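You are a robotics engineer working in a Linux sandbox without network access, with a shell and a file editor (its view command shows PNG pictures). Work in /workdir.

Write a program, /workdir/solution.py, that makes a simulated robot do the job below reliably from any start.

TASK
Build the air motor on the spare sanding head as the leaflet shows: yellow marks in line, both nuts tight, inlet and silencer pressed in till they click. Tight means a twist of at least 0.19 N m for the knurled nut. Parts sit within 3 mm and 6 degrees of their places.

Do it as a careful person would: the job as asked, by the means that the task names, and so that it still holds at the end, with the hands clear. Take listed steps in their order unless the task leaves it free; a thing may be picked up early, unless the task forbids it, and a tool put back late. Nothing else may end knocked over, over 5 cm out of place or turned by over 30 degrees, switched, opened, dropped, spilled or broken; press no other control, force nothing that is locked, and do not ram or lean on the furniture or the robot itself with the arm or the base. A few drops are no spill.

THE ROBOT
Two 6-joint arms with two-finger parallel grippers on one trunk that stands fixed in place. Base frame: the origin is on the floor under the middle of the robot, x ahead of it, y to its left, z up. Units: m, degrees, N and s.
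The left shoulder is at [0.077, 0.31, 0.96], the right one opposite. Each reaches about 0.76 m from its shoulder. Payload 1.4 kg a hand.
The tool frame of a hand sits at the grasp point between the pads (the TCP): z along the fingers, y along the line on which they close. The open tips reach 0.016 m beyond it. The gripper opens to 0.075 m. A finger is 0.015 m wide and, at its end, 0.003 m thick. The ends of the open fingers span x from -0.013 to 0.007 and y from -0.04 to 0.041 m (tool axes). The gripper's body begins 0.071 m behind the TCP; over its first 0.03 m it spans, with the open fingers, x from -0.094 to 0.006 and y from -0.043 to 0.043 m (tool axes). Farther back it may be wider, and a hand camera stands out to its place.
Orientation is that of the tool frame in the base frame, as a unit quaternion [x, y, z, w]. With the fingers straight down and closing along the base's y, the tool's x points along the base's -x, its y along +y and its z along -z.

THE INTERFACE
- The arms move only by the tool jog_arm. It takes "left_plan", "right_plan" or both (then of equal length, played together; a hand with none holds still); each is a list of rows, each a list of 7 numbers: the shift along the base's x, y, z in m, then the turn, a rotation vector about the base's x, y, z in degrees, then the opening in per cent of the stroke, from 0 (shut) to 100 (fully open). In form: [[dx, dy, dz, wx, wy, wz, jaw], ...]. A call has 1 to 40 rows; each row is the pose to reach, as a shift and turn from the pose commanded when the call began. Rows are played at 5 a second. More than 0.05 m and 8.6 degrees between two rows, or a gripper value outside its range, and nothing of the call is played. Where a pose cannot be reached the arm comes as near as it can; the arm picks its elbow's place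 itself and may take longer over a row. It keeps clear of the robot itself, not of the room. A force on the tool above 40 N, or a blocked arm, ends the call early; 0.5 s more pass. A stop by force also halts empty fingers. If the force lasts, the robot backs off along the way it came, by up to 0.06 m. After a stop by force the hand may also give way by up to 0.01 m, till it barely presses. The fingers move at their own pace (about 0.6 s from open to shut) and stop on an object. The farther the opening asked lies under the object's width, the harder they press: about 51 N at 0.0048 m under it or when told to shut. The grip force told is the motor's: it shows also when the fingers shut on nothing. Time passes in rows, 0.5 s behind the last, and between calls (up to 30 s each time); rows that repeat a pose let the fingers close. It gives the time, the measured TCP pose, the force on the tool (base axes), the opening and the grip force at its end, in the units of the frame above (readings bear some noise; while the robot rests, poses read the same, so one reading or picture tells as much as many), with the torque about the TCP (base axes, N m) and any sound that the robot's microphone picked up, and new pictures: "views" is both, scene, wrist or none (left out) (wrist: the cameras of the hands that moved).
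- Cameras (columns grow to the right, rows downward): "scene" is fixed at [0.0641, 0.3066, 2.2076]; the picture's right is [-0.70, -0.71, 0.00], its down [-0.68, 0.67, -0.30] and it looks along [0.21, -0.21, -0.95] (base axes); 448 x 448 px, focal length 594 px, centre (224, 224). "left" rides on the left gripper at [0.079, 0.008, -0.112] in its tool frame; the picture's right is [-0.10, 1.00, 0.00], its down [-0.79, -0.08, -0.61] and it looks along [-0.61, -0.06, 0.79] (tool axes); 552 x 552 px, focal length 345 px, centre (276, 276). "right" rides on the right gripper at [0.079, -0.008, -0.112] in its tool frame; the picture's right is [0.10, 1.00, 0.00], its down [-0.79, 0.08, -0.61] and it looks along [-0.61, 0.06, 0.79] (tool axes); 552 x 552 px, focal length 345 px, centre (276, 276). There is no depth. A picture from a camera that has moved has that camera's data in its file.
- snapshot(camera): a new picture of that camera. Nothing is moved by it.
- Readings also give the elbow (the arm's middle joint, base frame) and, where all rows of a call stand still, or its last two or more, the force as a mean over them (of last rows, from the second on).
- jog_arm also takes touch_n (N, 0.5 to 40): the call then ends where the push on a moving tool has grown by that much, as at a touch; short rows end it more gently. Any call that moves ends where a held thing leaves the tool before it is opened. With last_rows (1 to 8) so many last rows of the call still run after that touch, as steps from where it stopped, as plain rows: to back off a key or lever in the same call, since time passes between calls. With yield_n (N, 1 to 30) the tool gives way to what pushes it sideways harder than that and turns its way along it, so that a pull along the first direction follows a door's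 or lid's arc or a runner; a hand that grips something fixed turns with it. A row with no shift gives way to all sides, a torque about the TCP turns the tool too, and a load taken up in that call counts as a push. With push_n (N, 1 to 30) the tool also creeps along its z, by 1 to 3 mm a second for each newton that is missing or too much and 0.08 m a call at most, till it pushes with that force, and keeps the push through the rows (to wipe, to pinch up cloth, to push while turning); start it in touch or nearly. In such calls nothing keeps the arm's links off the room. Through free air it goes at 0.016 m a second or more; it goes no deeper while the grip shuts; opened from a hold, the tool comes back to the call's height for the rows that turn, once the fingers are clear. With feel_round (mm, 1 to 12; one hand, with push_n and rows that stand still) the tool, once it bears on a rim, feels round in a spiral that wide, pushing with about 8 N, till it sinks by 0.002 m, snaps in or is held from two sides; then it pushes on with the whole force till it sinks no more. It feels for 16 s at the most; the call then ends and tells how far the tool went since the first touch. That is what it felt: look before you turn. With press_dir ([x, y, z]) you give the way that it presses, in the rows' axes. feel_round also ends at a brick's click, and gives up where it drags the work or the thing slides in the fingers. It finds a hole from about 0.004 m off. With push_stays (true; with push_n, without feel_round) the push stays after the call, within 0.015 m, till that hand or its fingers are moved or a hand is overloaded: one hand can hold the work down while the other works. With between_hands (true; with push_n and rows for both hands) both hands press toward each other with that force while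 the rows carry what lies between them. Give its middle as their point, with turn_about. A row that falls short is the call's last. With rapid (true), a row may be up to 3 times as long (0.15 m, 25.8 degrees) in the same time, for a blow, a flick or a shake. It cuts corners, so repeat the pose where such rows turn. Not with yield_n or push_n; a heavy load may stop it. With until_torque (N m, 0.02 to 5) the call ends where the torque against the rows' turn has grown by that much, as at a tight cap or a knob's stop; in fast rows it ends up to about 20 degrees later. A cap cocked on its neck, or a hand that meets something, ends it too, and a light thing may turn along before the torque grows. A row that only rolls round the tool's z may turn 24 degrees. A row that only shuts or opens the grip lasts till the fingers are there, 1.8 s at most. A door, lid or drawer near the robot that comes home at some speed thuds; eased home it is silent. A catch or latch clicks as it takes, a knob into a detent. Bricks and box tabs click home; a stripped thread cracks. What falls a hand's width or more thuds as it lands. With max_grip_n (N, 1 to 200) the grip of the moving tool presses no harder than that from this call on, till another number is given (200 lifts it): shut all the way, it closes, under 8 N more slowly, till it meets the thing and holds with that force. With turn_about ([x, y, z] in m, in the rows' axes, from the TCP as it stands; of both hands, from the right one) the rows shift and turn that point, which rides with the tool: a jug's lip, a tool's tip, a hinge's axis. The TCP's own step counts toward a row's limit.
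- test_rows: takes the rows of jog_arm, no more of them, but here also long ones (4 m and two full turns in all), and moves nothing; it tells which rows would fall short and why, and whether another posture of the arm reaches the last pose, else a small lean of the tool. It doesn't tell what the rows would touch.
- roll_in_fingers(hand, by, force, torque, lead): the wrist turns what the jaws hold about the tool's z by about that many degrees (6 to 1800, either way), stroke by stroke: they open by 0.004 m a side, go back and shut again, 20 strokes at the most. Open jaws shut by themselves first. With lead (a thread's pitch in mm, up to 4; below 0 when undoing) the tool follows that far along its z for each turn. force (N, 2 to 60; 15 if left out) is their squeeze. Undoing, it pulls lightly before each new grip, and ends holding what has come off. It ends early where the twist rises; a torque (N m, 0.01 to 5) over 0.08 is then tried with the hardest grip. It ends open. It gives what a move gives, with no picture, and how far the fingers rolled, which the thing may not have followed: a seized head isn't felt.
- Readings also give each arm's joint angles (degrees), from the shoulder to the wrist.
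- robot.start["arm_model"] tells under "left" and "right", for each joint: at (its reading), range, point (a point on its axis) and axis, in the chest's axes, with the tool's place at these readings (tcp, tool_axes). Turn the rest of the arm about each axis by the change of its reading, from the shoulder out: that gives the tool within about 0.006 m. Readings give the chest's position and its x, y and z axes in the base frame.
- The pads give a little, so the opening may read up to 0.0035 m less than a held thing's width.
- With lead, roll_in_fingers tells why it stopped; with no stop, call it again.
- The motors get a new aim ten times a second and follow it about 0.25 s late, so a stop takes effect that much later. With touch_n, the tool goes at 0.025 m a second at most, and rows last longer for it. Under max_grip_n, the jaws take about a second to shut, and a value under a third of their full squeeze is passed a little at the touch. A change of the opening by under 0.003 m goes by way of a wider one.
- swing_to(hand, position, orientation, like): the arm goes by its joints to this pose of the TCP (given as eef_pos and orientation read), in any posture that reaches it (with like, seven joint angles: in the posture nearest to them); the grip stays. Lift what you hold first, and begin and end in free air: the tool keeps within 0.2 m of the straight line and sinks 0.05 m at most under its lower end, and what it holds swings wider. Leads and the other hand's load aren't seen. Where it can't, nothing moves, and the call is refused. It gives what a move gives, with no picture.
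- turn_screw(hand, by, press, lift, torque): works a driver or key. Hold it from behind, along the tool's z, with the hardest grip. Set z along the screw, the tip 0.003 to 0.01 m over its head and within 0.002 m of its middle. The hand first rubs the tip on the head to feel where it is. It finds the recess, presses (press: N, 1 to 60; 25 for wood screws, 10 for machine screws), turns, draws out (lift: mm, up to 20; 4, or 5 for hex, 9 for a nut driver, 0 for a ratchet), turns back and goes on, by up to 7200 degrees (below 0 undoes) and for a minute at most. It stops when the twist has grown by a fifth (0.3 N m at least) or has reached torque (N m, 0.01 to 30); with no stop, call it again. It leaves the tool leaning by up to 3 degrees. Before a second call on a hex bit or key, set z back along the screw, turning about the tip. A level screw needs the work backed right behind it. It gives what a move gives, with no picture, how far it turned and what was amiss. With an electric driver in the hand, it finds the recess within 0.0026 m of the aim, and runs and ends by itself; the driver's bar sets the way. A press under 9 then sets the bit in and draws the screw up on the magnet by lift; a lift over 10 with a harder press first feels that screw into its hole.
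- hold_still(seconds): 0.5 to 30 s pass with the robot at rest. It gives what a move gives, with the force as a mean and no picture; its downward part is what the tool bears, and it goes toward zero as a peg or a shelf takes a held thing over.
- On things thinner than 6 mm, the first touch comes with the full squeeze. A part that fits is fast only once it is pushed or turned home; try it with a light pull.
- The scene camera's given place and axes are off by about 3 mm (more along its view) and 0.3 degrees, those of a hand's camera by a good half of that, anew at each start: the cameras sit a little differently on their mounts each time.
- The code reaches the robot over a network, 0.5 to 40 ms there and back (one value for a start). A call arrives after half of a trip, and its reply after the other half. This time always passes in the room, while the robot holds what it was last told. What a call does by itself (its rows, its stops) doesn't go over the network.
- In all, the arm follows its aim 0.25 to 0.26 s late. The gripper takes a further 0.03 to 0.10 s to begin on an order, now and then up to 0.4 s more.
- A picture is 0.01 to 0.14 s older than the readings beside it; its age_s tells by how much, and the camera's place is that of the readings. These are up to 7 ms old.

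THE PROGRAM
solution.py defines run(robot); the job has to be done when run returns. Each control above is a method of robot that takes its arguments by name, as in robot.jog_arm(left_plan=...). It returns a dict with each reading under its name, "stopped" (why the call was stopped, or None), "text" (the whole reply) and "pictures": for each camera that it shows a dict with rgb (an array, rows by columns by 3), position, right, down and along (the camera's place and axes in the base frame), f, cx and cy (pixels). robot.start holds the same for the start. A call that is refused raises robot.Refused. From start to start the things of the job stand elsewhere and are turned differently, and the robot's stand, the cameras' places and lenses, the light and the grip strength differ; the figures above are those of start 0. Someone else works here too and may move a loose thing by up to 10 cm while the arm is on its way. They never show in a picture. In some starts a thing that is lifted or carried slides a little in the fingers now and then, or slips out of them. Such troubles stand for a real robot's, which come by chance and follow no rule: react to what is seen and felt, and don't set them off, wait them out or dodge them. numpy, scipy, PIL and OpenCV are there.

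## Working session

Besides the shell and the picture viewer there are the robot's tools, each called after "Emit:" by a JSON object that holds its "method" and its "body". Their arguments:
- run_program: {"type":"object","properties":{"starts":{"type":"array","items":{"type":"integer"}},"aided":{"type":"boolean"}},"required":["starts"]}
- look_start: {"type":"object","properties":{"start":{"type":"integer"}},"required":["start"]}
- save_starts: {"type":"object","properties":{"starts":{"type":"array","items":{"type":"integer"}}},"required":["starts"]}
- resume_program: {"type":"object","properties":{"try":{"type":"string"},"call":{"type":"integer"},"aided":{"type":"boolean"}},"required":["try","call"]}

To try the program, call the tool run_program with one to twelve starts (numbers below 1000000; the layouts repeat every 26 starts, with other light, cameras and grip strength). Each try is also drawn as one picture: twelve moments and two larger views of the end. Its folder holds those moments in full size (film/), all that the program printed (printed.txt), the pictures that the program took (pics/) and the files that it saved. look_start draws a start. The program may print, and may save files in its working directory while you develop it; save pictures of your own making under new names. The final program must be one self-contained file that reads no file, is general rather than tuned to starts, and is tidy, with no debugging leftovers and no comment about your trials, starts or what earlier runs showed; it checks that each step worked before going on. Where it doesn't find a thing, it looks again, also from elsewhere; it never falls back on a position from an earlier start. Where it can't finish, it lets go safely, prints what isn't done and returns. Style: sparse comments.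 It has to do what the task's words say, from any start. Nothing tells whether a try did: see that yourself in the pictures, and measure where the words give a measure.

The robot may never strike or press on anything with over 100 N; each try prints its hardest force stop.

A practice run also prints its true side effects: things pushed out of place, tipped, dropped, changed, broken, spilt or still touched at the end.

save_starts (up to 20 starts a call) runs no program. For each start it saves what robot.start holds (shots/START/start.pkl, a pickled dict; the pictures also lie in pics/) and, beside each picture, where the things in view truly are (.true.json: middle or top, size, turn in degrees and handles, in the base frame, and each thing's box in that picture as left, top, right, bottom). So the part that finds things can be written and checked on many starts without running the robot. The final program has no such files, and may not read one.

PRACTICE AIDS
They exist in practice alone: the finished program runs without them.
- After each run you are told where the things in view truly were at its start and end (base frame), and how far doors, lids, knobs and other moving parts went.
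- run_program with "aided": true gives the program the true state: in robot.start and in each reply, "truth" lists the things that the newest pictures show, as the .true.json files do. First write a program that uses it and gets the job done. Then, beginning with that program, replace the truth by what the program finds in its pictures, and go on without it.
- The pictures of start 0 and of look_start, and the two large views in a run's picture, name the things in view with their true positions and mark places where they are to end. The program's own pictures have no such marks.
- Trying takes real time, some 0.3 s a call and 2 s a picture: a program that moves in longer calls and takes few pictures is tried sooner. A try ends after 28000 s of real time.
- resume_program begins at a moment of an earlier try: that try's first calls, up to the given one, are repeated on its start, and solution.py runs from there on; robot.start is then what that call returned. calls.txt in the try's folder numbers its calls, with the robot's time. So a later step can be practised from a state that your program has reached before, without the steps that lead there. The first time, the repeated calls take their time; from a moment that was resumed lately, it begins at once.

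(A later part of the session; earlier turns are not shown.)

Emit:
{"method": "run_program", "body": {"starts": [182,183,184,185,186,187,188,189,190,191,192,193]}}

```text
start 182: the program ran to its end; ended at 1687 s after 885 calls; force stops 0; side effects: none; picture: runs/049_start182/film.png
truly, at the start (base frame, m): ball bearing middle [0.325, 0.25, 0.744], turned 60.0 degrees; ball bearing middle [0.341, -0.276, 0.744], turned 29.0 degrees; motor shaft middle [0.584, 0.328, 0.781], turned -85.0 degrees; end plate middle [0.417, 0.172, 0.745], turned -73.0 degrees; end plate middle [0.344, -0.154, 0.745], turned 108.0 degrees; rotor middle [0.323, 0.118, 0.755], turned 43.0 degrees; motor cylinder middle [0.311, 0.011, 0.755], turned 138.0 degrees; vane middle [0.476, 0.368, 0.761], turned -85.0 degrees; vane middle [0.508, 0.371, 0.761], turned -85.0 degrees; vane middle [0.54, 0.374, 0.761], turned -85.0 degrees; vane middle [0.571, 0.377, 0.761], turned -85.0 degrees; vane middle [0.603, 0.379, 0.761], turned -85.0 degrees; motor cover middle [0.349, -0.378, 0.754], turned -173.0 degrees; washer middle [0.456, -0.304, 0.757], turned -86.0 degrees; washer middle [0.46, -0.348, 0.757], turned -86.0 degrees; knurled nut middle [0.514, -0.471, 0.749], turned 106.0 degrees
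truly, at the end (base frame, m): end plate middle [0.49, -0.002, 0.855], turned -90.0 degrees; end plate middle [0.49, -0.002, 0.815], turned 90.0 degrees; motor cylinder middle [0.49, -0.002, 0.835], turned -90.0 degrees; motor cover middle [0.49, -0.001, 0.873], turned -90.0 degrees; washer middle [0.49, -0.038, 0.877], turned -65.0 degrees; knurled nut middle [0.49, 0.034, 0.886], turned 97.0 degrees; knurled nut middle [0.49, -0.038, 0.886], turned 58.0 degrees; air inlet middle [0.473, -0.001, 0.899], turned 73.0 degrees; silencer middle [0.506, -0.001, 0.901], turned 56.0 degrees; vane block middle [0.54, 0.351, 0.754], turned -85.0 degrees; parts board middle [0.526, -0.321, 0.75], turned -86.0 degrees
the arms came too close to each other; trying again
the nut is not where it was; trying again
The motor is built.

start 183: the program ran to its end; ended at 1634 s after 854 calls; force stops 0; side effects: none; picture: runs/049_start183/film.png
truly, at the start (base frame, m): ball bearing middle [0.261, -0.044, 0.744], turned 109.0 degrees; ball bearing middle [0.389, -0.103, 0.744], turned -152.0 degrees; motor shaft middle [0.533, 0.367, 0.781], turned -98.0 degrees; end plate middle [0.319, 0.409, 0.745], turned 47.0 degrees; end plate middle [0.563, -0.413, 0.745], turned 178.0 degrees; rotor middle [0.67, 0.377, 0.755], turned -160.0 degrees; motor cylinder middle [0.398, 0.262, 0.755], turned 116.0 degrees; vane middle [0.437, 0.429, 0.761], turned -98.0 degrees; vane middle [0.468, 0.425, 0.761], turned -98.0 degrees; vane middle [0.5, 0.421, 0.761], turned -98.0 degrees; vane middle [0.532, 0.416, 0.761], turned -98.0 degrees; vane middle [0.563, 0.412, 0.761], turned -98.0 degrees; motor cover middle [0.309, -0.397, 0.754], turned 155.0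 degrees; washer middle [0.417, -0.25, 0.757], turned -91.0 degrees; washer middle [0.416, -0.294, 0.757], turned -91.0 degrees; knurled nut middle [0.318, -0.21, 0.749], turned 152.0 degrees
truly, at the end (base frame, m): end plate middle [0.44, 0.049, 0.815], turned -90.0 degrees; end plate middle [0.439, 0.048, 0.855], turned -90.0 degrees; motor cylinder middle [0.44, 0.048, 0.835], turned -90.0 degrees; motor cover middle [0.44, 0.048, 0.873], turned -90.0 degrees; washer middle [0.44, 0.084, 0.877], turned -35.0 degrees; knurled nut middle [0.44, 0.084, 0.886], turned 119.0 degrees; knurled nut middle [0.44, 0.012, 0.886], turned -38.0 degrees; air inlet middle [0.423, 0.049, 0.899], turned 18.0 degrees; silencer middle [0.456, 0.048, 0.901], turned 175.0 degrees; vane block middle [0.496, 0.398, 0.754], turned -98.0 degrees; parts board middle [0.485, -0.272, 0.75], turned -91.0 degrees
the plate is not where it was; trying again
The motor is built.

start 184: the program ran to its end; ended at 1691 s after 926 calls; force stops 0; side effects: none; picture: runs/049_start184/film.png
truly, at the start (base frame, m): ball bearing middle [0.385, -0.176, 0.744], turned -49.0 degrees; ball bearing middle [0.419, -0.261, 0.744], turned 32.0 degrees; motor shaft middle [0.641, 0.231, 0.781], turned -84.0 degrees; end plate middle [0.451, 0.127, 0.745], turned 11.0 degrees; end plate middle [0.387, 0.003, 0.745], turned 102.0 degrees; rotor middle [0.554, 0.447, 0.755], turned 9.0 degrees; motor cylinder middle [0.443, 0.34, 0.755], turned 71.0 degrees; vane middle [0.533, 0.269, 0.761], turned -84.0 degrees; vane middle [0.565, 0.272, 0.761], turned -84.0 degrees; vane middle [0.597, 0.276, 0.761], turned -84.0 degrees; vane middle [0.629, 0.279, 0.761],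 turned -84.0 degrees; vane middle [0.661, 0.282, 0.761], turned -84.0 degrees; motor cover middle [0.622, -0.226, 0.754], turned 16.0 degrees; washer middle [0.486, -0.352, 0.757], turned -124.0 degrees; washer middle [0.461, -0.388, 0.757], turned -124.0 degrees; knurled nut middle [0.377, -0.324, 0.749], turned -121.0 degrees
truly, at the end (base frame, m): ball bearing middle [0.419, -0.261, 0.744], turned 32.0 degrees; motor shaft middle [0.54, -0.052, 0.833], turned -109.0 degrees; end plate middle [0.451, 0.127, 0.745], turned 11.0 degrees; end plate middle [0.54, -0.052, 0.815], turned 90.0 degrees; rotor middle [0.54, -0.052, 0.835], turned -27.0 degrees; motor cylinder middle [0.539, -0.052, 0.835], turned -90.0 degrees; vane middle [0.658, 0.282, 0.761], turned -84.0 degrees; motor cover middle [0.622, -0.226, 0.754], turned 16.0 degrees; washer middle [0.486, -0.352, 0.757], turned -124.0 degrees; washer middle [0.461, -0.388, 0.757], turned -124.0 degrees; knurled nut middle [0.377, -0.324, 0.749], turned -121.0 degrees; knurled nut middle [0.508, -0.225, 0.749], turned -101.0 degrees; air inlet middle [0.675, -0.093, 0.762], turned 104.0 degrees; silencer middle [0.559, -0.366, 0.764], turned -68.0 degrees; parts board middle [0.53, -0.408, 0.75], turned -124.0 degrees; vane block middle [0.596, 0.253, 0.754], turned -84.0 degrees
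the plate slipped out of the fingers; trying again
the cylinder is not where it was; trying again
the fingers missed the vane; trying again
the fingers missed the vane; trying again
the fingers missed the vane; trying again
the fingers missed the vane; trying again
the fingers missed the vane; trying again
the fingers missed the vane; trying again
the fingers missed the vane; trying again
the fingers missed the vane; trying again
the fingers missed the vane; trying again
the fingers missed the vane; trying again
Stopped: the fingers missed the vane. Not done: vane 5, upper end plate, upper bearing, cover, left washer, right washer, left nut, tightening the left nut, right nut, tightening the right nut, inlet, silencer.

start 185: the program ran to its end; ended at 1164 s after 681 calls; force stops 0; side effects: none; picture: runs/049_start185/film.png
truly, at the start (base frame, m): ball bearing middle [0.498, 0.162, 0.744], turned 65.0 degrees; ball bearing middle [0.556, -0.207, 0.744], turned -94.0 degrees; motor shaft middle [0.664, 0.241, 0.781], turned -82.0 degrees; end plate middle [0.405, 0.126, 0.745], turned -114.0 degrees; end plate middle [0.473, -0.215, 0.745], turned -91.0 degrees; rotor middle [0.573, 0.377, 0.755], turned -25.0 degrees; motor cylinder middle [0.593, 0.135, 0.755], turned 180.0 degrees; vane middle [0.554, 0.275, 0.761], turned -82.0 degrees; vane middle [0.68, 0.293, 0.761], turned -82.0 degrees; motor cover middle [0.348, -0.068, 0.754], turned -82.0 degrees; washer middle [0.507, -0.315, 0.757], turned -109.0 degrees; washer middle [0.492, -0.357, 0.757], turned -109.0 degrees; knurled nut middle [0.406, -0.387, 0.749], turned 95.0 degrees; knurled nut middle [0.38, -0.177, 0.749], turned -142.0 degrees; air inlet middle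 [0.356, -0.356, 0.762], turned -98.0 degrees; silencer middle [0.571, -0.485, 0.764], turned -113.0 degrees
truly, at the end (base frame, m): ball bearing middle [0.498, 0.162, 0.744], turned 65.0 degrees; ball bearing middle [0.539, -0.05, 0.812], turned -135.0 degrees; motor shaft middle [0.664, 0.241, 0.781], turned -82.0 degrees; end plate middle [0.405, 0.126, 0.745], turned -114.0 degrees; end plate middle [0.473, -0.215, 0.745], turned -91.0 degrees; motor cylinder middle [0.593, 0.135, 0.755], turned 180.0 degrees; vane middle [0.649, 0.288, 0.761], turned -82.0 degrees; vane middle [0.68, 0.293, 0.761], turned -82.0 degrees; motor cover middle [0.348, -0.068, 0.754], turned -82.0 degrees; washer middle [0.507, -0.315, 0.757], turned -109.0 degrees; washer middle [0.492, -0.357, 0.757], turned -109.0 degrees; knurled nut middle [0.406, -0.387, 0.749], turned 95.0 degrees; knurled nut middle [0.38, -0.177, 0.749], turned -142.0 degrees; air inlet middle [0.356, -0.356, 0.762], turned -98.0 degrees; silencer middle [0.571, -0.485, 0.764], turned -113.0 degrees; parts board middle [0.563, -0.359, 0.75], turned -109.0 degrees
the bearing slipped out of the fingers; trying again
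no hand reaches the place of the bearing; trying again
the bearing is not where it was; trying again
no hand reaches the place of the bearing; trying again
the bearing is not where it was; trying again
no hand reaches the place of the bearing; trying again
no hand reaches the place of the bearing; trying again
Stopped: no hand reaches the place of the bearing. Not done: lower bearing, shaft, lower end plate, rotor, cylinder, vane 1, vane 2, vane 3, vane 4, vane 5, upper end plate, upper bearing, cover, left washer, right washer, left nut, tightening the left nut, right nut, tightening the right nut, inlet, silencer.

start 186: the program ran to its end; ended at 1975 s after 1029 calls; force stops 0; side effects: none; picture: runs/049_start186/film.png
truly, at the start (base frame, m): ball bearing middle [0.377, 0.055, 0.744], turned -160.0 degrees; ball bearing middle [0.385, -0.131, 0.744], turned -114.0 degrees; motor shaft middle [0.63, 0.247, 0.781], turned -62.0 degrees; end plate middle [0.378, 0.269, 0.745], turned 25.0 degrees; end plate middle [0.499, -0.216, 0.745], turned -103.0 degrees; rotor middle [0.431, 0.172, 0.755], turned -177.0 degrees; motor cylinder middle [0.555, 0.492, 0.755], turned -172.0 degrees; vane middle [0.515, 0.242, 0.761], turned -62.0 degrees; vane middle [0.544, 0.257, 0.761], turned -62.0 degrees; vane middle [0.572, 0.272, 0.761], turned -62.0 degrees; vane middle [0.6, 0.287, 0.761], turned -62.0 degrees; vane middle [0.628, 0.302, 0.761], turned -62.0 degrees; motor cover middle [0.395, -0.298, 0.754], turned -180.0 degrees; washer middle [0.615, -0.223, 0.757], turned -77.0 degrees; washer middle [0.625, -0.266, 0.757], turned -77.0 degrees; knurled nut middle [0.372, -0.038, 0.749], turned 4.0 degrees
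truly, at the end (base frame, m): end plate middle [0.54, -0.002, 0.815], turned 90.0 degrees; end plate middle [0.54, -0.002, 0.855], turned -90.0 degrees; motor cylinder middle [0.54, -0.002, 0.835], turned -90.0 degrees; motor cover middle [0.54, -0.002, 0.873], turned -90.0 degrees; washer middle [0.54, 0.034, 0.877], turned -45.0 degrees; knurled nut middle [0.54, 0.034, 0.886], turned 47.0 degrees; knurled nut middle [0.54, -0.038, 0.886], turned -126.0 degrees; air inlet middle [0.523, -0.002, 0.899], turned 36.0 degrees; silencer middle [0.556, -0.002, 0.901], turned 118.0 degrees; vane block middle [0.581, 0.252, 0.754], turned -62.0 degrees
the cylinder is not where it was; trying again
The motor is built.

start 187: the program ran to its end; ended at 1453 s after 752 calls; force stops 0; side effects: none; picture: runs/049_start187/film.png
truly, at the start (base frame, m): ball bearing middle [0.27, 0.006, 0.744], turned 43.0 degrees; ball bearing middle [0.277, -0.121, 0.744], turned 64.0 degrees; motor shaft middle [0.594, 0.179, 0.781], turned -93.0 degrees; end plate middle [0.351, 0.219, 0.745], turned -133.0 degrees; end plate middle [0.353, -0.304, 0.745], turned -120.0 degrees; rotor middle [0.416, 0.372, 0.755], turned -67.0 degrees; motor cylinder middle [0.41, 0.071, 0.755], turned 111.0 degrees; vane middle [0.492, 0.234, 0.761], turned -93.0 degrees; vane middle [0.524, 0.232, 0.761], turned -93.0 degrees; vane middle [0.556, 0.23, 0.761], turned -93.0 degrees; vane middle [0.588, 0.228, 0.761], turned -93.0 degrees; vane middle [0.62, 0.226, 0.761], turned -93.0 degrees; motor cover middle [0.461, -0.296, 0.754], turned -88.0 degrees; washer middle [0.327, -0.49, 0.757], turned -66.0 degrees; washer middle [0.344, -0.53, 0.757], turned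 -66.0 degrees; knurled nut middle [0.555, -0.264, 0.749], turned -111.0 degrees
truly, at the end (base frame, m): end plate middle [0.44, -0.102, 0.855], turned -90.0 degrees; end plate middle [0.44, -0.102, 0.815], turned -90.0 degrees; motor cylinder middle [0.44, -0.102, 0.835], turned -90.0 degrees; motor cover middle [0.44, -0.102, 0.873], turned -90.0 degrees; washer middle [0.439, -0.138, 0.877], turned 32.0 degrees; washer middle [0.44, -0.066, 0.877], turned -64.0 degrees; knurled nut middle [0.44, -0.066, 0.886], turned -102.0 degrees; knurled nut middle [0.44, -0.138, 0.886], turned -97.0 degrees; air inlet middle [0.423, -0.102, 0.899], turned -180.0 degrees; silencer middle [0.456, -0.102, 0.901], turned -134.0 degrees; parts board middle [0.398, -0.482, 0.75], turned -66.0 degrees; vane block middle [0.554, 0.208, 0.754], turned -93.0 degrees
The motor is built.

start 188: the program ran to its end; ended at 1857 s after 984 calls; force stops 0; side effects: none; picture: runs/049_start188/film.png
truly, at the start (base frame, m): ball bearing middle [0.245, -0.081, 0.744], turned -16.0 degrees; ball bearing middle [0.469, -0.496, 0.744], turned -75.0 degrees; motor shaft middle [0.558, 0.256, 0.781], turned -92.0 degrees; end plate middle [0.363, 0.116, 0.745], turned 69.0 degrees; end plate middle [0.414, -0.249, 0.745], turned -103.0 degrees; rotor middle [0.367, 0.264, 0.755], turned -164.0 degrees; motor cylinder middle [0.502, 0.163, 0.755], turned -140.0 degrees; vane middle [0.455, 0.309, 0.761], turned -92.0 degrees; vane middle [0.487, 0.307, 0.761], turned -92.0 degrees; vane middle [0.519, 0.306, 0.761], turned -92.0 degrees; vane middle [0.551, 0.305, 0.761], turned -92.0 degrees; vane middle [0.583, 0.304, 0.761], turned -92.0 degrees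; motor cover middle [0.539, -0.217, 0.754], turned 110.0 degrees; washer middle [0.303, -0.393, 0.757], turned -81.0 degrees; washer middle [0.309, -0.437, 0.757], turned -81.0 degrees; knurled nut middle [0.242, -0.184, 0.749], turned 7.0 degrees
truly, at the end (base frame, m): end plate middle [0.44, -0.052, 0.855], turned 90.0 degrees; end plate middle [0.44, -0.052, 0.815], turned -90.0 degrees; motor cylinder middle [0.44, -0.052, 0.835], turned -90.0 degrees; motor cover middle [0.44, -0.052, 0.873], turned -90.0 degrees; washer middle [0.44, -0.016, 0.877], turned 55.0 degrees; washer middle [0.44, -0.088, 0.877], turned 60.0 degrees; knurled nut middle [0.44, -0.016, 0.886], turned 32.0 degrees; knurled nut middle [0.44, -0.088, 0.886], turned -107.0 degrees; air inlet middle [0.423, -0.052, 0.899], turned -163.0 degrees; silencer middle [0.456, -0.052, 0.901], turned 170.0 degrees; parts board middle [0.373, -0.407, 0.75], turned -82.0 degrees; vane block middle [0.517, 0.284, 0.754], turned -92.0 degrees
the nut is not where it was; trying again
the nut slipped out of the fingers; trying again
the nut slipped out of the fingers; trying again
The motor is built.

start 189: the program ran to its end; ended at 1471 s after 785 calls; force stops 0; side effects: none; picture: runs/049_start189/film.png
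truly, at the start (base frame, m): ball bearing middle [0.334, 0.119, 0.744], turned -31.0 degrees; ball bearing middle [0.317, 0.04, 0.744], turned 115.0 degrees; motor shaft middle [0.579, 0.318, 0.781], turned -85.0 degrees; end plate middle [0.559, 0.23, 0.745], turned -176.0 degrees; end plate middle [0.371, -0.186, 0.745], turned -158.0 degrees; rotor middle [0.364, 0.372, 0.755], turned -138.0 degrees; motor cylinder middle [0.461, 0.457, 0.755], turned 18.0 degrees; vane middle [0.471, 0.358, 0.761], turned -85.0 degrees; vane middle [0.503, 0.36, 0.761], turned -85.0 degrees; vane middle [0.535, 0.363, 0.761], turned -85.0 degrees; vane middle [0.567, 0.366, 0.761], turned -85.0 degrees; vane middle [0.599, 0.369, 0.761], turned -85.0 degrees; motor cover middle [0.641, -0.206, 0.754], turned 42.0 degrees; washer middle [0.405, -0.369, 0.757], turned -82.0 degrees; washer middle [0.411, -0.413, 0.757], turned -82.0 degrees; knurled nut middle [0.314, -0.099, 0.749], turned 63.0 degrees
truly, at the end (base frame, m): end plate middle [0.49, -0.001, 0.815], turned 90.0 degrees; end plate middle [0.489, -0.002, 0.855], turned -90.0 degrees; motor cylinder middle [0.49, -0.002, 0.835], turned -90.0 degrees; motor cover middle [0.49, -0.002, 0.873], turned -90.0 degrees; knurled nut middle [0.49, 0.034, 0.886], turned 117.0 degrees; knurled nut middle [0.49, -0.038, 0.886], turned 103.0 degrees; air inlet middle [0.473, -0.002, 0.899], turned -10.0 degrees; silencer middle [0.506, -0.002, 0.901], turned -92.0 degrees; parts board middle [0.476, -0.382, 0.75], turned -82.0 degrees; vane block middle [0.535, 0.341, 0.754], turned -84.0 degrees
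The motor is built.

start 190: the program ran to its end; ended at 1557 s after 799 calls; force stops 0; side effects: none; picture: runs/049_start190/film.png
truly, at the start (base frame, m): ball bearing middle [0.27, -0.452, 0.744], turned 34.0 degrees; motor shaft middle [0.45, 0.328, 0.781], turned -89.0 degrees; end plate middle [0.214, 0.019, 0.745], turned -174.0 degrees; end plate middle [0.288, -0.172, 0.745], turned -98.0 degrees; rotor middle [0.519, 0.47, 0.755], turned -76.0 degrees; motor cylinder middle [0.412, 0.177, 0.755], turned -163.0 degrees; vane middle [0.345, 0.375, 0.761], turned -89.0 degrees; vane middle [0.377, 0.376, 0.761], turned -89.0 degrees; vane middle [0.409, 0.376, 0.761], turned -89.0 degrees; vane middle [0.441, 0.377, 0.761], turned -89.0 degrees; vane middle [0.473, 0.377, 0.761], turned -89.0 degrees; motor cover middle [0.467, -0.21, 0.754], turned 28.0 degrees; washer middle [0.351, -0.31, 0.757], turned -87.0 degrees; washer middle [0.354, -0.354, 0.757], turned -87.0 degrees; knurled nut middle [0.241, -0.087, 0.749], turned 87.0 degrees; knurled nut middle [0.593, -0.291, 0.749], turned 88.0 degrees
truly, at the end (base frame, m): end plate middle [0.39, -0.002, 0.855], turned 90.0 degrees; end plate middle [0.39, -0.002, 0.815], turned -90.0 degrees; motor cylinder middle [0.39, -0.002, 0.835], turned -90.0 degrees; motor cover middle [0.39, -0.002, 0.873], turned -90.0 degrees; washer middle [0.39, 0.034, 0.877], turned -51.0 degrees; knurled nut middle [0.39, 0.034, 0.886], turned 108.0 degrees; knurled nut middle [0.39, -0.038, 0.886], turned 69.0 degrees; air inlet middle [0.374, -0.002, 0.899], turned 141.0 degrees; silencer middle [0.407, -0.003, 0.901], turned 17.0 degrees; vane block middle [0.409, 0.354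, 0.754], turned -89.0 degrees; parts board middle [0.42, -0.328, 0.75], turned -87.0 degrees
The motor is built.

start 191: the program ran to its end; ended at 1520 s after 814 calls; force stops 0; side effects: none; picture: runs/049_start191/film.png
truly, at the start (base frame, m): ball bearing middle [0.342, 0.112, 0.744], turned 59.0 degrees; ball bearing middle [0.355, -0.185, 0.744], turned -125.0 degrees; motor shaft middle [0.696, 0.252, 0.781], turned -91.0 degrees; end plate middle [0.379, 0.292, 0.745], turned 63.0 degrees; end plate middle [0.312, 0.01, 0.745], turned -103.0 degrees; rotor middle [0.586, 0.182, 0.755], turned 23.0 degrees; motor cylinder middle [0.483, 0.193, 0.755], turned -84.0 degrees; vane middle [0.593, 0.303, 0.761], turned -91.0 degrees; vane middle [0.625, 0.302, 0.761], turned -91.0 degrees; vane middle [0.657, 0.301, 0.761], turned -91.0 degrees; vane middle [0.689, 0.301, 0.761], turned -91.0 degrees; vane middle [0.721, 0.3, 0.761], turned -91.0 degrees; motor cover middle [0.541, -0.463, 0.754], turned -20.0 degrees; washer middle [0.477, -0.291, 0.757], turned -86.0 degrees; washer middle [0.48, -0.335, 0.757], turned -86.0 degrees; knurled nut middle [0.306, -0.349, 0.749], turned -19.0 degrees
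truly, at the end (base frame, m): end plate middle [0.49, -0.002, 0.855], turned -90.0 degrees; end plate middle [0.49, -0.002, 0.815], turned -90.0 degrees; motor cylinder middle [0.49, -0.002, 0.835], turned -90.0 degrees; motor cover middle [0.49, -0.002, 0.873], turned -91.0 degrees; washer middle [0.49, 0.034, 0.877], turned -29.0 degrees; washer middle [0.49, -0.038, 0.877], turned -65.0 degrees; knurled nut middle [0.49, -0.038, 0.886], turned 89.0 degrees; knurled nut middle [0.49, 0.034, 0.886], turned 127.0 degrees; air inlet middle [0.473, -0.001, 0.899], turned 131.0 degrees; silencer middle [0.506, -0.002, 0.901], turned -174.0 degrees; parts board middle [0.546, -0.308, 0.75], turned -86.0 degrees; vane block middle [0.655, 0.279, 0.754], turned -91.0 degrees
The motor is built.

start 192: the program ran to its end; ended at 1552 s after 810 calls; force stops 0; side effects: none; picture: runs/049_start192/film.png
truly, at the start (base frame, m): ball bearing middle [0.567, 0.043, 0.744], turned -44.0 degrees; ball bearing middle [0.351, 0.23, 0.744], turned -4.0 degrees; motor shaft middle [0.501, 0.348, 0.781], turned -78.0 degrees; end plate middle [0.264, 0.094, 0.745], turned 91.0 degrees; end plate middle [0.544, -0.127, 0.745], turned -67.0 degrees; rotor middle [0.308, 0.385, 0.755], turned 91.0 degrees; motor cylinder middle [0.479, 0.217, 0.755], turned -21.0 degrees; vane middle [0.389, 0.374, 0.761], turned -78.0 degrees; vane middle [0.42, 0.381, 0.761], turned -78.0 degrees; vane middle [0.451, 0.388, 0.761], turned -78.0 degrees; vane middle [0.483, 0.394, 0.761], turned -78.0 degrees; vane middle [0.514, 0.401, 0.761], turned -78.0 degrees; motor cover middle [0.296, -0.276, 0.754], turned 14.0 degrees; washer middle [0.492, -0.306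, 0.757], turned -69.0 degrees; washer middle [0.508, -0.347, 0.757], turned -69.0 degrees; knurled nut middle [0.284, 0.01, 0.749], turned -103.0 degrees
truly, at the end (base frame, m): end plate middle [0.44, 0.049, 0.815], turned 90.0 degrees; end plate middle [0.44, 0.049, 0.855], turned -90.0 degrees; motor cylinder middle [0.44, 0.049, 0.835], turned -90.0 degrees; motor cover middle [0.44, 0.049, 0.873], turned -90.0 degrees; washer middle [0.44, 0.084, 0.877], turned -55.0 degrees; washer middle [0.44, 0.012, 0.877], turned -61.0 degrees; knurled nut middle [0.44, 0.084, 0.886], turned -46.0 degrees; knurled nut middle [0.44, 0.012, 0.886], turned -112.0 degrees; air inlet middle [0.424, 0.049, 0.899], turned -80.0 degrees; silencer middle [0.457, 0.048, 0.901], turned 77.0 degrees; vane block middle [0.455, 0.366, 0.754], turned -78.0 degrees; parts board middle [0.563, -0.302, 0.75], turned -69.0 degrees
The motor is built.

start 193: the program ran to its end; ended at 1830 s after 909 calls; force stops 0; side effects: none; picture: runs/049_start193/film.png
truly, at the start (base frame, m): ball bearing middle [0.429, 0.056, 0.744], turned -130.0 degrees; ball bearing middle [0.251, -0.243, 0.744], turned 41.0 degrees; motor shaft middle [0.473, 0.178, 0.781], turned -92.0 degrees; end plate middle [0.23, 0.011, 0.745], turned -68.0 degrees; end plate middle [0.245, -0.431, 0.745], turned -50.0 degrees; rotor middle [0.564, 0.322, 0.755], turned 162.0 degrees; motor cylinder middle [0.268, 0.284, 0.755], turned 174.0 degrees; vane middle [0.371, 0.23, 0.761], turned -92.0 degrees; vane middle [0.403, 0.229, 0.761], turned -92.0 degrees; vane middle [0.435, 0.228, 0.761], turned -92.0 degrees; vane middle [0.467, 0.227, 0.761], turned -92.0 degrees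; vane middle [0.499, 0.226, 0.761], turned -92.0 degrees; motor cover middle [0.368, -0.303, 0.754], turned 150.0 degrees; washer middle [0.371, -0.435, 0.757], turned -92.0 degrees; washer middle [0.37, -0.479, 0.757], turned -92.0 degrees; knurled nut middle [0.47, -0.269, 0.749], turned -115.0 degrees
truly, at the end (base frame, m): end plate middle [0.39, -0.102, 0.855], turned -90.0 degrees; end plate middle [0.39, -0.102, 0.815], turned -90.0 degrees; motor cylinder middle [0.39, -0.102, 0.835], turned -90.0 degrees; motor cover middle [0.39, -0.102, 0.873], turned -91.0 degrees; washer middle [0.39, -0.066, 0.877], turned -140.0 degrees; washer middle [0.39, -0.138, 0.877], turned 30.0 degrees; knurled nut middle [0.39, -0.066, 0.886], turned -103.0 degrees; knurled nut middle [0.39, -0.138, 0.886], turned -112.0 degrees; air inlet middle [0.374, -0.102, 0.899], turned 169.0 degrees; silencer middle [0.407, -0.102, 0.901], turned 73.0 degrees; vane block middle [0.433, 0.207, 0.754], turned -91.0 degrees; parts board middle [0.439, -0.459, 0.75], turned -92.0 degrees; leaflet middle [0.679, -0.17, 0.873], turned -102.0 degrees
the plate is not where it was; trying again
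the arms came too close to each other; trying again
The motor is built.
```

```bash
cd /workdir; ls runs/049_start184/pics | wc -l;  ls runs/049_start184/pics | grep png | tail -60 | tr '\n' ' '; echo; cat dev/sheet.py; tail -70 runs/049_start184/calls.txt | cut -c1-220
```

```text
754
832_left.png 839_left.png 842_left.png 844_left.png 846_left.png 848_left.png 850_left.png 852_left.png 854_left.png 856_left.png 859_right.png 861_right.png 863_right.png 865_right.png 867_right.png 869_right.png 871_right.png 873_right.png 877_left.png 879_left.png 881_left.png 888_left.png 891_left.png 893_left.png 895_left.png 897_left.png 899_left.png 901_left.png 903_left.png 905_left.png 908_right.png 910_right.png 912_right.png 914_right.png 916_right.png 918_right.png 920_right.png 922_right.png 926_left.png 928_left.png 930_left.png 938_left.png 941_left.png 943_left.png 945_left.png 947_left.png 949_left.png 951_left.png 953_left.png 955_left.png 958_right.png 960_right.png 962_right.png 964_right.png 966_right.png 968_right.png 970_right.png 972_right.png 976_left.png 978_left.png 
import sys,glob,os
from PIL import Image,ImageDraw
run=sys.argv[1]; opt=dict(a.split('=') for a in sys.argv[2:] if '=' in a); calls=[a for a in sys.argv[2:] if '=' not in a]
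size=int(opt.get('size',400)); cols=int(opt.get('cols',3)); box=opt.get('box')
fs=[f for c in calls for f in sorted(glob.glob(f'/workdir/runs/{run}/pics/{int(c):03d}_*.png'))]
im=Image.new('RGB',(size*cols,size*((len(fs)+cols-1)//cols)))
for k,f in enumerate(fs):
    p=Image.open(f).convert('RGB')
    if box: p=p.crop(tuple(map(int,box.split(','))))
    p=p.resize((size,size),Image.LANCZOS); ImageDraw.Draw(p).text((4,4),os.path.basename(f),fill=(255,0,0)); im.paste(p,(size*(k%cols),size*(k//cols)))
im.save('/workdir/view/a.png')
857 1549.4 s snapshot
858 1551.1 s jog_arm
859 1551.2 s snapshot
860 1553.3 s jog_arm
861 1553.4 s snapshot
862 1554.9 s jog_arm
863 1555.0 s snapshot
864 1556.4 s jog_arm
865 1556.5 s snapshot
866 1558.0 s jog_arm
867 1558.1 s snapshot
868 1560.4 s jog_arm
869 1591.3 s jog_arm
870 1591.4 s snapshot
871 1593.6 s jog_arm
872 1593.7 s snapshot
873 1595.7 s jog_arm
874 1595.7 s snapshot
875 1598.0 s jog_arm
876 1599.9 s jog_arm
877 1601.1 s jog_arm
878 1602.6 s jog_arm
879 1605.0 s jog_arm
880 1608.7 s jog_arm
881 1612.7 s jog_arm
882 1612.8 s snapshot
883 1616.8 s jog_arm
884 1618.3 s jog_arm
885 1618.4 s snapshot
886 1620.0 s jog_arm
887 1620.1 s snapshot
888 1621.6 s jog_arm
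889 1621.6 s snapshot
890 1623.4 s jog_arm
891 1623.4 s snapshot
892 1625.6 s jog_arm
893 1625.6 s snapshot
894 1627.2 s jog_arm
895 1627.2 s snapshot
896 1628.8 s jog_arm
897 1628.8 s snapshot
898 1630.4 s jog_arm
899 1630.4 s snapshot
900 1632.8 s jog_arm
901 1634.3 s jog_arm
902 1634.4 s snapshot
903 1635.9 s jog_arm
904 1636.0 s snapshot
905 1637.5 s jog_arm
906 1637.6 s snapshot
907 1639.3 s jog_arm
908 1639.4 s snapshot
909 1641.5 s jog_arm
910 1641.6 s snapshot
911 1643.1 s jog_arm
912 1643.2 s snapshot
913 1644.5 s jog_arm
914 1644.5 s snapshot
915 1646.1 s jog_arm
916 1646.2 s snapshot
917 1648.5 s jog_arm
918 1677.9 s jog_arm
919 1678.0 s snapshot
920 1680.2 s jog_arm
921 1680.3 s snapshot
922 1682.3 s jog_arm
923 1683.4 s jog_arm
924 1685.0 s jog_arm
925 1687.1 s jog_arm
926 1690.7 s jog_arm
```

View /workdir/runs/049_start189/film.png

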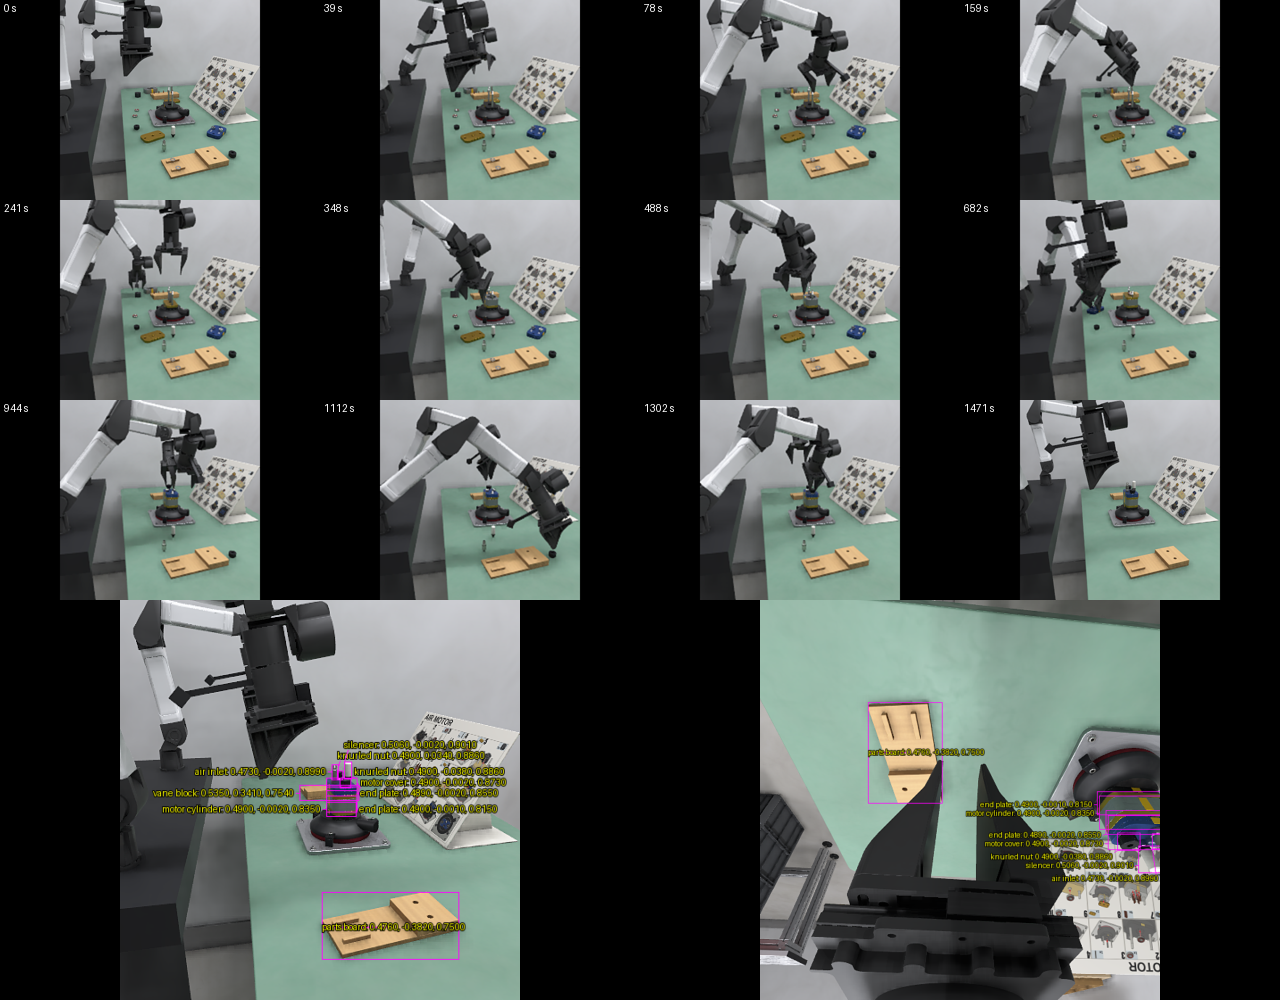

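```bash
cd /workdir; cat src/k_hands.py
```

```text
# ---------------------------------------------------------------- handling parts

class Bench:
    """The two arms and all that stands on the table."""

    def __init__(self, robot):
        self.arms = [Arm(robot, hand) for hand in SIDE]
        self.arms[0].other, self.arms[1].other = self.arms[::-1]
        self.things, self.walls, self.head = [], np.zeros((0, 3)), None

    def space(self, arm, without=(), postures=()):
        away = [a.held for a in self.arms] + list(without)
        return Space(arm, [t for t in self.things if t not in away], self.walls, postures or [posture(arm.other, *REST)])

    def travel(self, arm, q, opening=None, without=()):
        """Goes to a posture; the other arm makes room if it has to."""
        other = arm.other
        arm.opening = arm.opening if opening is None else opening
        width = max(arm.opening, arm.width)
        for last_try in (False, True):
            space = self.space(arm, without, [other.q])
            try:
                if not last_try and space.clearance(q, width) < min(1, self.space(arm, without).clearance(q, width)):
                    raise Failure("the other arm is in the way")
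                stops = space.route(arm.q, q, width, 1.5 if last_try else 0)
                break
            except Failure:
                if last_try:
                    raise
                self.park(other)
        self.run_through(arm, stops)

    def run_through(self, arm, stops):
        path = [q for a, b in zip(stops, stops[1:]) for q in arm.joint_path(a, b, 0.03 if arm.held else 0.04)]
        path.insert(-1, 0.7 * path[-1] + 0.3 * ([stops[0]] + path)[-2])
        arm.trim = np.zeros(3)
        if not arm.follow(path, ease=True) or np.abs(arm.q - stops[-1]).max() > 8 * DEG:
            raise Failure(f"the {arm.hand} arm stopped on its way")

    def park(self, arm):
        rest = posture(arm, *REST)
        if np.abs(arm.q - rest).max() > 5 * DEG:
            self.run_through(arm, self.space(arm, postures=[arm.other.q]).route(arm.q, rest, arm.width, 1.5))

    def look(self, arm, subject):
        """A picture that knows what may hide the subject."""
        view, other = arm.view(), arm.other
        view.screens = screens(view, subject, self.things) + [(hand_shape(other.width), other.tool)]
        return view

    def relocate(self, arm, part, radius):
        """Corrects the pose of a part at rest from a new picture; a hidden part goes by its holder, or stays as it was."""
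        view, holder = self.look(arm, part), self.holder(part)
        if holder:
            fit = fit_holder(view, holder, radius)
            holder = holder if fit.support > 0.4 else None
        if holder:
            for thing in [t for t in self.things if self.holder(t) is holder]:
                thing.pose = fit.pose @ inv(holder.pose) @ thing.pose
            holder.pose = fit.pose
        fit = fit_resting([view], part, radius, bool(holder))
        log('  relocate', part.kind, (gap(fit.pose, part.pose) / U).round(1), round(fit.support, 2), fit.count, keep=([view], part, fit.pose), level=2)  #D
        if fit.count >= 10 and fit.support > 0.45:
            part.pose = fit.pose
        elif fit.count >= 20 and not (holder and fit.support > 0.1):
            raise Lost(f"the {part.kind} is not where it was")

    def holder(self, part):
        """The block or board that a part rests on, if any."""
        for thing in self.things:
            if thing.kind in ("block", "board") and thing is not part and part.pose[2, 3] > thing.pose[2, 3] + 3 * MM:
                if thing.shape.distance(apply(inv(thing.pose), [part.pose[:3, 3]]))[0] < 4 * MM:
                    return thing
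        return None

    def pick(self, part, grasp):
        if part.kind in ROUND and toppled(part.pose) == 180:
            part.pose = part.pose @ rot_z(np.arctan2(*(grasp.tool[:3, 1] @ part.pose[:3, 1::-1])))
        arm, grip, hold = grasp.arm, GRIPS[part.kind], inv(part.pose) @ grasp.tool
        width = grip_width(part.kind, hold)
        rise = max(0.035, part.cloud[:, 2].max() + 0.02 - apply(grasp.tool, FINGERTIP)[2])
        thickness, beside_rib = np.ptp(part.cloud[:, 2]), apply(grasp.tool, FINGERTIP)[2] < part.cloud[:, 2].min()

        def over_ground(tool):
            return apply(tool, hand_shape(grasp.opening).corners)[:, 2].min() - part.cloud[:, 2].min() + RIB * MM * beside_rib

        thin, flush = thickness < 0.012, thickness < 4 * MM and self.space(arm, [part]).grounded(grasp.tool, grasp.opening)
        if flush:
            hold = inv(part.pose) @ shift(z=2.2 * MM - over_ground(grasp.tool)) @ grasp.tool
        self.travel(arm, arm.reach(shift(z=rise) @ grasp.tool), grasp.opening)
        self.relocate(arm, part, 14 * MM)
        arm.land(shift(z=2 * MM * thin) @ part.pose @ hold, rise - 0.01)
        for attempt in range(6):
            if attempt < 2:
                self.relocate(arm, part, 4 * MM)
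                sight = part.middle - apply(arm.tool, arm.mount[:3, 3])
            miss = apply(part.pose @ hold, FINGERTIP) - apply(arm.tool, FINGERTIP)
            log('  pick miss', (miss / MM).round(1), (gap(part.pose @ hold, arm.tool)[3:] / DEG).round(1))  #D
            if attempt == 5 or max(norm(miss[:2]) / 1.7, abs(miss[2]) / (0.7 if thin and not flush else 1.5)) < (1 + 0.25 * attempt) * MM:
                break
            arm.land(part.pose @ hold)
        if flush:
            arm.grip(width + 8 * MM)
            arm.force, arm.force_point = -2.5 * UP, FINGERTIP
            arm.go(shift(z=-4 * MM) @ part.pose @ hold, 2 * MM)
            log('  touch', round(over_ground(arm.tool) / MM, 1), unit(sight).round(2))  #D
            part.pose = shift(*(unit(sight) * np.clip(over_ground(arm.tool) / unit(sight)[2], -5 * MM, 5 * MM))) @ part.pose
        if flush and beside_rib:
            arm.force = np.zeros(3)
            arm.go(shift(z=1.2 * MM) @ arm.tool, ease=True)
        arm.grip(0, grip.squeeze + 10 * flush)
        arm.force = np.zeros(3)
        log('  width', round(arm.width / MM, 1), round(over_ground(arm.tool) / MM, 1), arm.reply[arm.hand + '_finger_force'])  #D
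        if abs(arm.width + 1.2 * MM - width) > min(3.2 * MM, 0.4 * width):
            arm.grip(grasp.opening)
            arm.go(shift(z=rise) @ arm.tool)
            raise Lost(f"the fingers missed the {part.kind}")
        arm.in_hand = inv(arm.tool) @ part.pose
        arm.in_hand[1, 3] = inv(hold)[1, 3]
        arm.held, arm.force, arm.force_point = part, grip.weight * UP, apply(inv(arm.tool), part.middle)
        arm.go(shift(z=0.04) @ arm.tool, 0.01)

    def watch(self, arm, point, postures, part, slope=0.6, elsewhere=False):
        """Brings the other hand's camera to where it sees the point from the side while the arm works there."""
        eye = arm.other
        space, tool = self.space(eye, [part], postures), arm.forward(postures[0])
        sight, present = (unit(point - apply(T, a.mount[:3, 3])) for T, a in ((tool, arm), (eye.tool, eye)))
        screens = [(hand_shape(GRIPS[part.kind].width * MM), inv(tool)), (STUDS, inv(self.head))]
        screens += [(t.shape, inv(t.pose)) for t in self.things if t.built and t.cloud[:, 2].max() > point[2] + 4 * MM]
        small = part.kind in ("vane", "washer")

        def merit(camera):
            ray, distance = unit(point - camera[:3, 3]), norm(point - camera[:3, 3])
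            across = unit(np.cross(UP, ray)) * (7 if small else 10)
            heights = (4,) if part.kind == "washer" else (2, 9, 16)
            probes = point + MM * np.array([a * across + z * UP for a in (-1, -0.6, -0.25, 0, 0.25, 0.6, 1) for z in heights])
            hidden = np.any([shape.hides(apply(into, camera[:3, 3]), apply(into, probes), 0) for shape, into in screens], axis=0)
            backed = STUDS.hides(apply(inv(self.head), point + ray), apply(inv(self.head), probes), 0)
            return (1.5 * min(norm(np.cross(ray, sight)), 0.85) - (3 if small else 1.5) * hidden.mean() - 0.4 * backed.mean()
                    - 0.9 * abs(ray[2] + slope) - 3 * distance - 2 * norm(ray - camera[:3, 2]) ** 2
                    - 5 * elsewhere * max(0.2 - abs(np.cross(ray, present)[2]), 0))

        found, towards = [], heading(eye, point)
        for yaw, pitch, distance, aim in itertools.product(range(-78, 79, 6), (-8, 4, 14, 24, 34), (0.21, 0.24, 0.28, 0.33, 0.39), (0, 0.2)):
            R = tool_turn(towards + yaw * DEG, pitch * DEG)
            T = shift(*(point - apply(R @ eye.mount, distance * np.array([0, -aim, 1])))) @ R
            q = eye.inverse(T)
            if eye.margin(q) > 0:
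                found.append((merit(T @ eye.mount) - 3 * max(STEADY_ELBOW - q[2], 0), q))
        found.append((merit(eye.tool @ eye.mount) + (0.12 if eye.opening == FULL_OPENING else -9), eye.q))
        for _, q in sorted(found, key=lambda f: -f[0]):
            if space.clearance(q, FULL_OPENING) > 2:
                if np.abs(q - eye.q).max() > 0:
                    self.travel(eye, q, FULL_OPENING)
                return
        self.park(eye)

    def views_of_head(self, subject, arms=None):
        """Pictures from both hands, their cameras placed by what they see of the head."""
        views = []
        for arm in arms or self.arms:
            view = self.look(arm, subject)
            screens = view.screens
            view.screens = [s for s in screens if s[0] is not HEAD] + [(subject.shape, subject.pose)]
            place_camera(view, self.head)
            view.screens = [(shape, shift(z=-1.2 * MM) @ T) for shape, T in screens]
            views.append(view)
        return views

    def locate_held(self, arm, loose, mate=None):
        """Measures where the held part and its mate are."""
        part = arm.held
        part.pose = arm.tool @ arm.in_hand
        views = self.views_of_head(part)
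        own = views[self.arms.index(arm)]
        fit = fit_held(views, part.shape, own, arm.in_hand, loose)
        if not loose and (fit.support < 0.75 or fit.surprise > 1.5):
            fit = max(fit, fit_held(views, part.shape, own, arm.in_hand, True), key=lambda f: f.support)
        log('  held', (gap(inv(own.tool) @ fit.pose, arm.in_hand) / U).round(1), round(fit.support, 2), fit.count, keep=(views, part, fit.pose), level=2)  #D
        if fit.support < 0.35:
            raise Lost(f"the {part.kind} is not seen in the fingers")
        part.pose, arm.in_hand = fit.pose, inv(own.tool) @ fit.pose
        part.doubt = np.sqrt(np.linalg.eigvalsh(fit.covariance[:3, :3]).max())
        if mate:
            for view in views:
                view.screens = [s for s in view.screens if s[0] is not mate.shape] + [(part.shape, part.pose)]
            refit_mate(views, mate)
        return inv(arm.tool) @ fit.pose

    def engage(self, arm, entry, depth, mate, radii, doubt):
        """Lines the held part up over the entry (given on the mate, if there is one) and rubs it in, once for each radius.

        Returns how the part is carried and where the entry is; None if the part stays out or its pose is in more doubt than that.
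        """
        part, lead = arm.held, np.zeros(2)
        if mate and mate.kind == "shaft":
            entry = shift(*-entry[:2, 3]) @ entry
        for attempt, radius in enumerate([*radii, None]):
            carried = self.locate_held(arm, attempt == 0, mate)
            goal = upright(mate.pose @ entry) if mate else entry
            if not GRIPS[part.kind].symmetry:
                goal = goal @ rot_z(yaw_of(inv(goal) @ part.pose))
            miss = gap(goal, part.pose)
            log(' engage', (miss / U).round(1), round(part.doubt / MM, 1))  #D
            if miss[2] > depth and norm(miss[:2]) < min(1.5 * MM + 1.2 * miss[2], (3.5 if part.kind == "nut" else 8) * MM):
                return carried, goal
            if norm(miss[3:]) > 10 * DEG and self.space(arm).clearance(arm.reach(goal @ inv(carried)), arm.width, footing=True) < 0.1:
                raise Failure(f"the {part.kind} has swung too far in the fingers")
            if not radius or part.doubt > doubt:
                return None
            if attempt or norm(miss[3:]) > 1.5 * DEG or norm(miss[:2]) > 4 * MM:
                arm.land(shift(z=5 * MM) @ goal @ inv(carried))
            push, roundness = {"bearing": (1.3, 1), "washer": (1.8, 0.5)}.get(part.kind, (2.5, 1))
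            lead = 0.6 * lead + 0.4 * bool(attempt) * np.clip(miss[:2], -4 * MM, 4 * MM)
            arm.rub(shift(*lead) @ goal @ inv(carried), radius * MM, push, (-1) ** attempt, roundness)

    def slide(self, arm, carried, goal):
        """Leads the engaged part straight down to the goal. Returns how far it stays short of it."""
        part = arm.held
        if not GRIPS[part.kind].symmetry:
            goal = goal @ rot_z(yaw_of(inv(goal) @ part.pose))
        stalls = 0
        while True:
            height = (arm.tool @ carried)[2, 3] - goal[2, 3]
            if height < 2 * MM or stalls > 1:
                return height
            aim = max(height - 0.022, 0)
            start, end = (shift(z=z) @ goal @ inv(carried) for z in (height, aim))
            arm.follow(arm.line_path(start, end, 0.005))
            if (arm.tool @ carried)[2, 3] - goal[2, 3] > aim + 3 * MM:
                arm.shake()
            log('  slide', (gap(arm.tool @ carried, goal) / U).round(1), round(aim / MM))  #D
            stalls += (arm.tool @ carried)[2, 3] - goal[2, 3] > height - 2 * MM

    def let_go(self, arm, carried, rise):
        """Eases the arm, opens the fingers and draws them straight up. A part that leans gets room to fall."""
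        part = arm.held
        widest = 0.8 * GRIPS[part.kind].width * MM if awry(part) else 10 * MM
        arm.force = np.zeros(3)
        arm.relax()
        part.pose = arm.tool @ carried
        space, width = self.space(arm), grip_width(part.kind, inv(carried))
        plays = [play for play in (min(widest, FULL_OPENING - width), 6 * MM) if space.clearance(arm.q, width + play, footing=True) > 0.9]
        arm.grip(width + max(plays + [RELEASE]))
        arm.held = None
        arm.go(shift(z=rise) @ arm.tool, 0.015)

    def inspect(self, part, seat, highest, arms=None):
        """Measures how a part that was let go lies over its seat: shift and turn."""
        views = self.views_of_head(part, arms)
        fit = fit_seated(views, part, seat, highest)
        log('  inspect', (gap(fit.pose, seat) / U).round(1), round(fit.support, 2), fit.count, keep=(views, part, fit.pose))  #D
        part.pose = fit.pose
        return fit

    def press(self, part, depth):
        """Bears on the high side of a part with shut fingers."""
        spots = PRESS_RADII.get(part.kind, 0) * MM * np.array([[np.cos(a), np.sin(a), 0] for a in np.arange(12) * np.pi / 6])
        spots[:, 2] = [max(p.z1 for p in part.shape.solids if p.flat_gap(apply(p.into, spot)) < 0) for spot in spots]
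        spots = np.unique(apply(part.pose, spots), axis=0)
        spots = spots[spots[:, 2] > spots[:, 2].max() - max(0.4 * MM, 0.2 * np.ptp(spots[:, 2]))]
        spaces = [self.space(arm, [part]) for arm in self.arms]
        touch, spot = max(((best_touch(spaces, [s + 0.02 * UP, s - min(depth, 6 * MM) * UP]), s) for s in spots), key=lambda t: t[0].score)
        arm = touch.arm
        if not arm:
            raise Failure(f"no hand can press the {part.kind} down")
        log('  PRESS', part.kind, arm.hand, round(touch.score, 2), round(depth / MM, 1), level=0)  #D
        on = shift(*spot) @ touch.tool
        above = shift(z=max(0.03, self.at(0, 0, STUD_TOP + 15)[2, 3] - spot[2])) @ on
        self.watch(arm, spot, [arm.reach(on), arm.reach(above)], part)
        self.travel(arm, arm.reach(above), MM)
        arm.land(shift(z=5 * MM) @ on, above[2, 3] - on[2, 3] - 0.015)
        arm.force_point = FINGERTIP
        arm.rub(shift(z=-min(depth, 4 * MM)) @ on, 3 * MM, 2.5)
        arm.go(above)

    def settle(self, part, seat, highest):
        """Makes sure that a part that was let go lies on its seat, and presses it there if it hangs.

        Returns False if the part is not there at all.
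        """
        proof = 0.6 if part.kind == "washer" else 0.45
        for attempt in range(6):
            seen = self.inspect(part, seat, highest).support > proof
            for arm in self.arms:
                if not seen:
                    self.park(arm)
                    self.watch(arm, apply(seat, part.shape.height * UP), [arm.q], part)
                    seen = self.inspect(part, seat, highest, [arm.other]).support > proof - 0.05
            if not seen:
                return False
            height, slack = part.pose[2, 3] - seat[2, 3], (1.7 + 0.25 * attempt) * MM
            if height < slack and tilt_of(part.pose) * part.shape.reach < slack:
                part.pose = shift(z=-height) @ (part.pose if part.kind == "shaft" else upright(part.pose))
                return True
            self.press(part, max(height, 0))
        raise Failure(f"the {part.kind} does not go down to its seat")
```

```bash
cd /workdir/dev; python3 sheet.py 049_start184 926 928 930 976 978 941 size=480 cols=3
```

```text
(no output)
```

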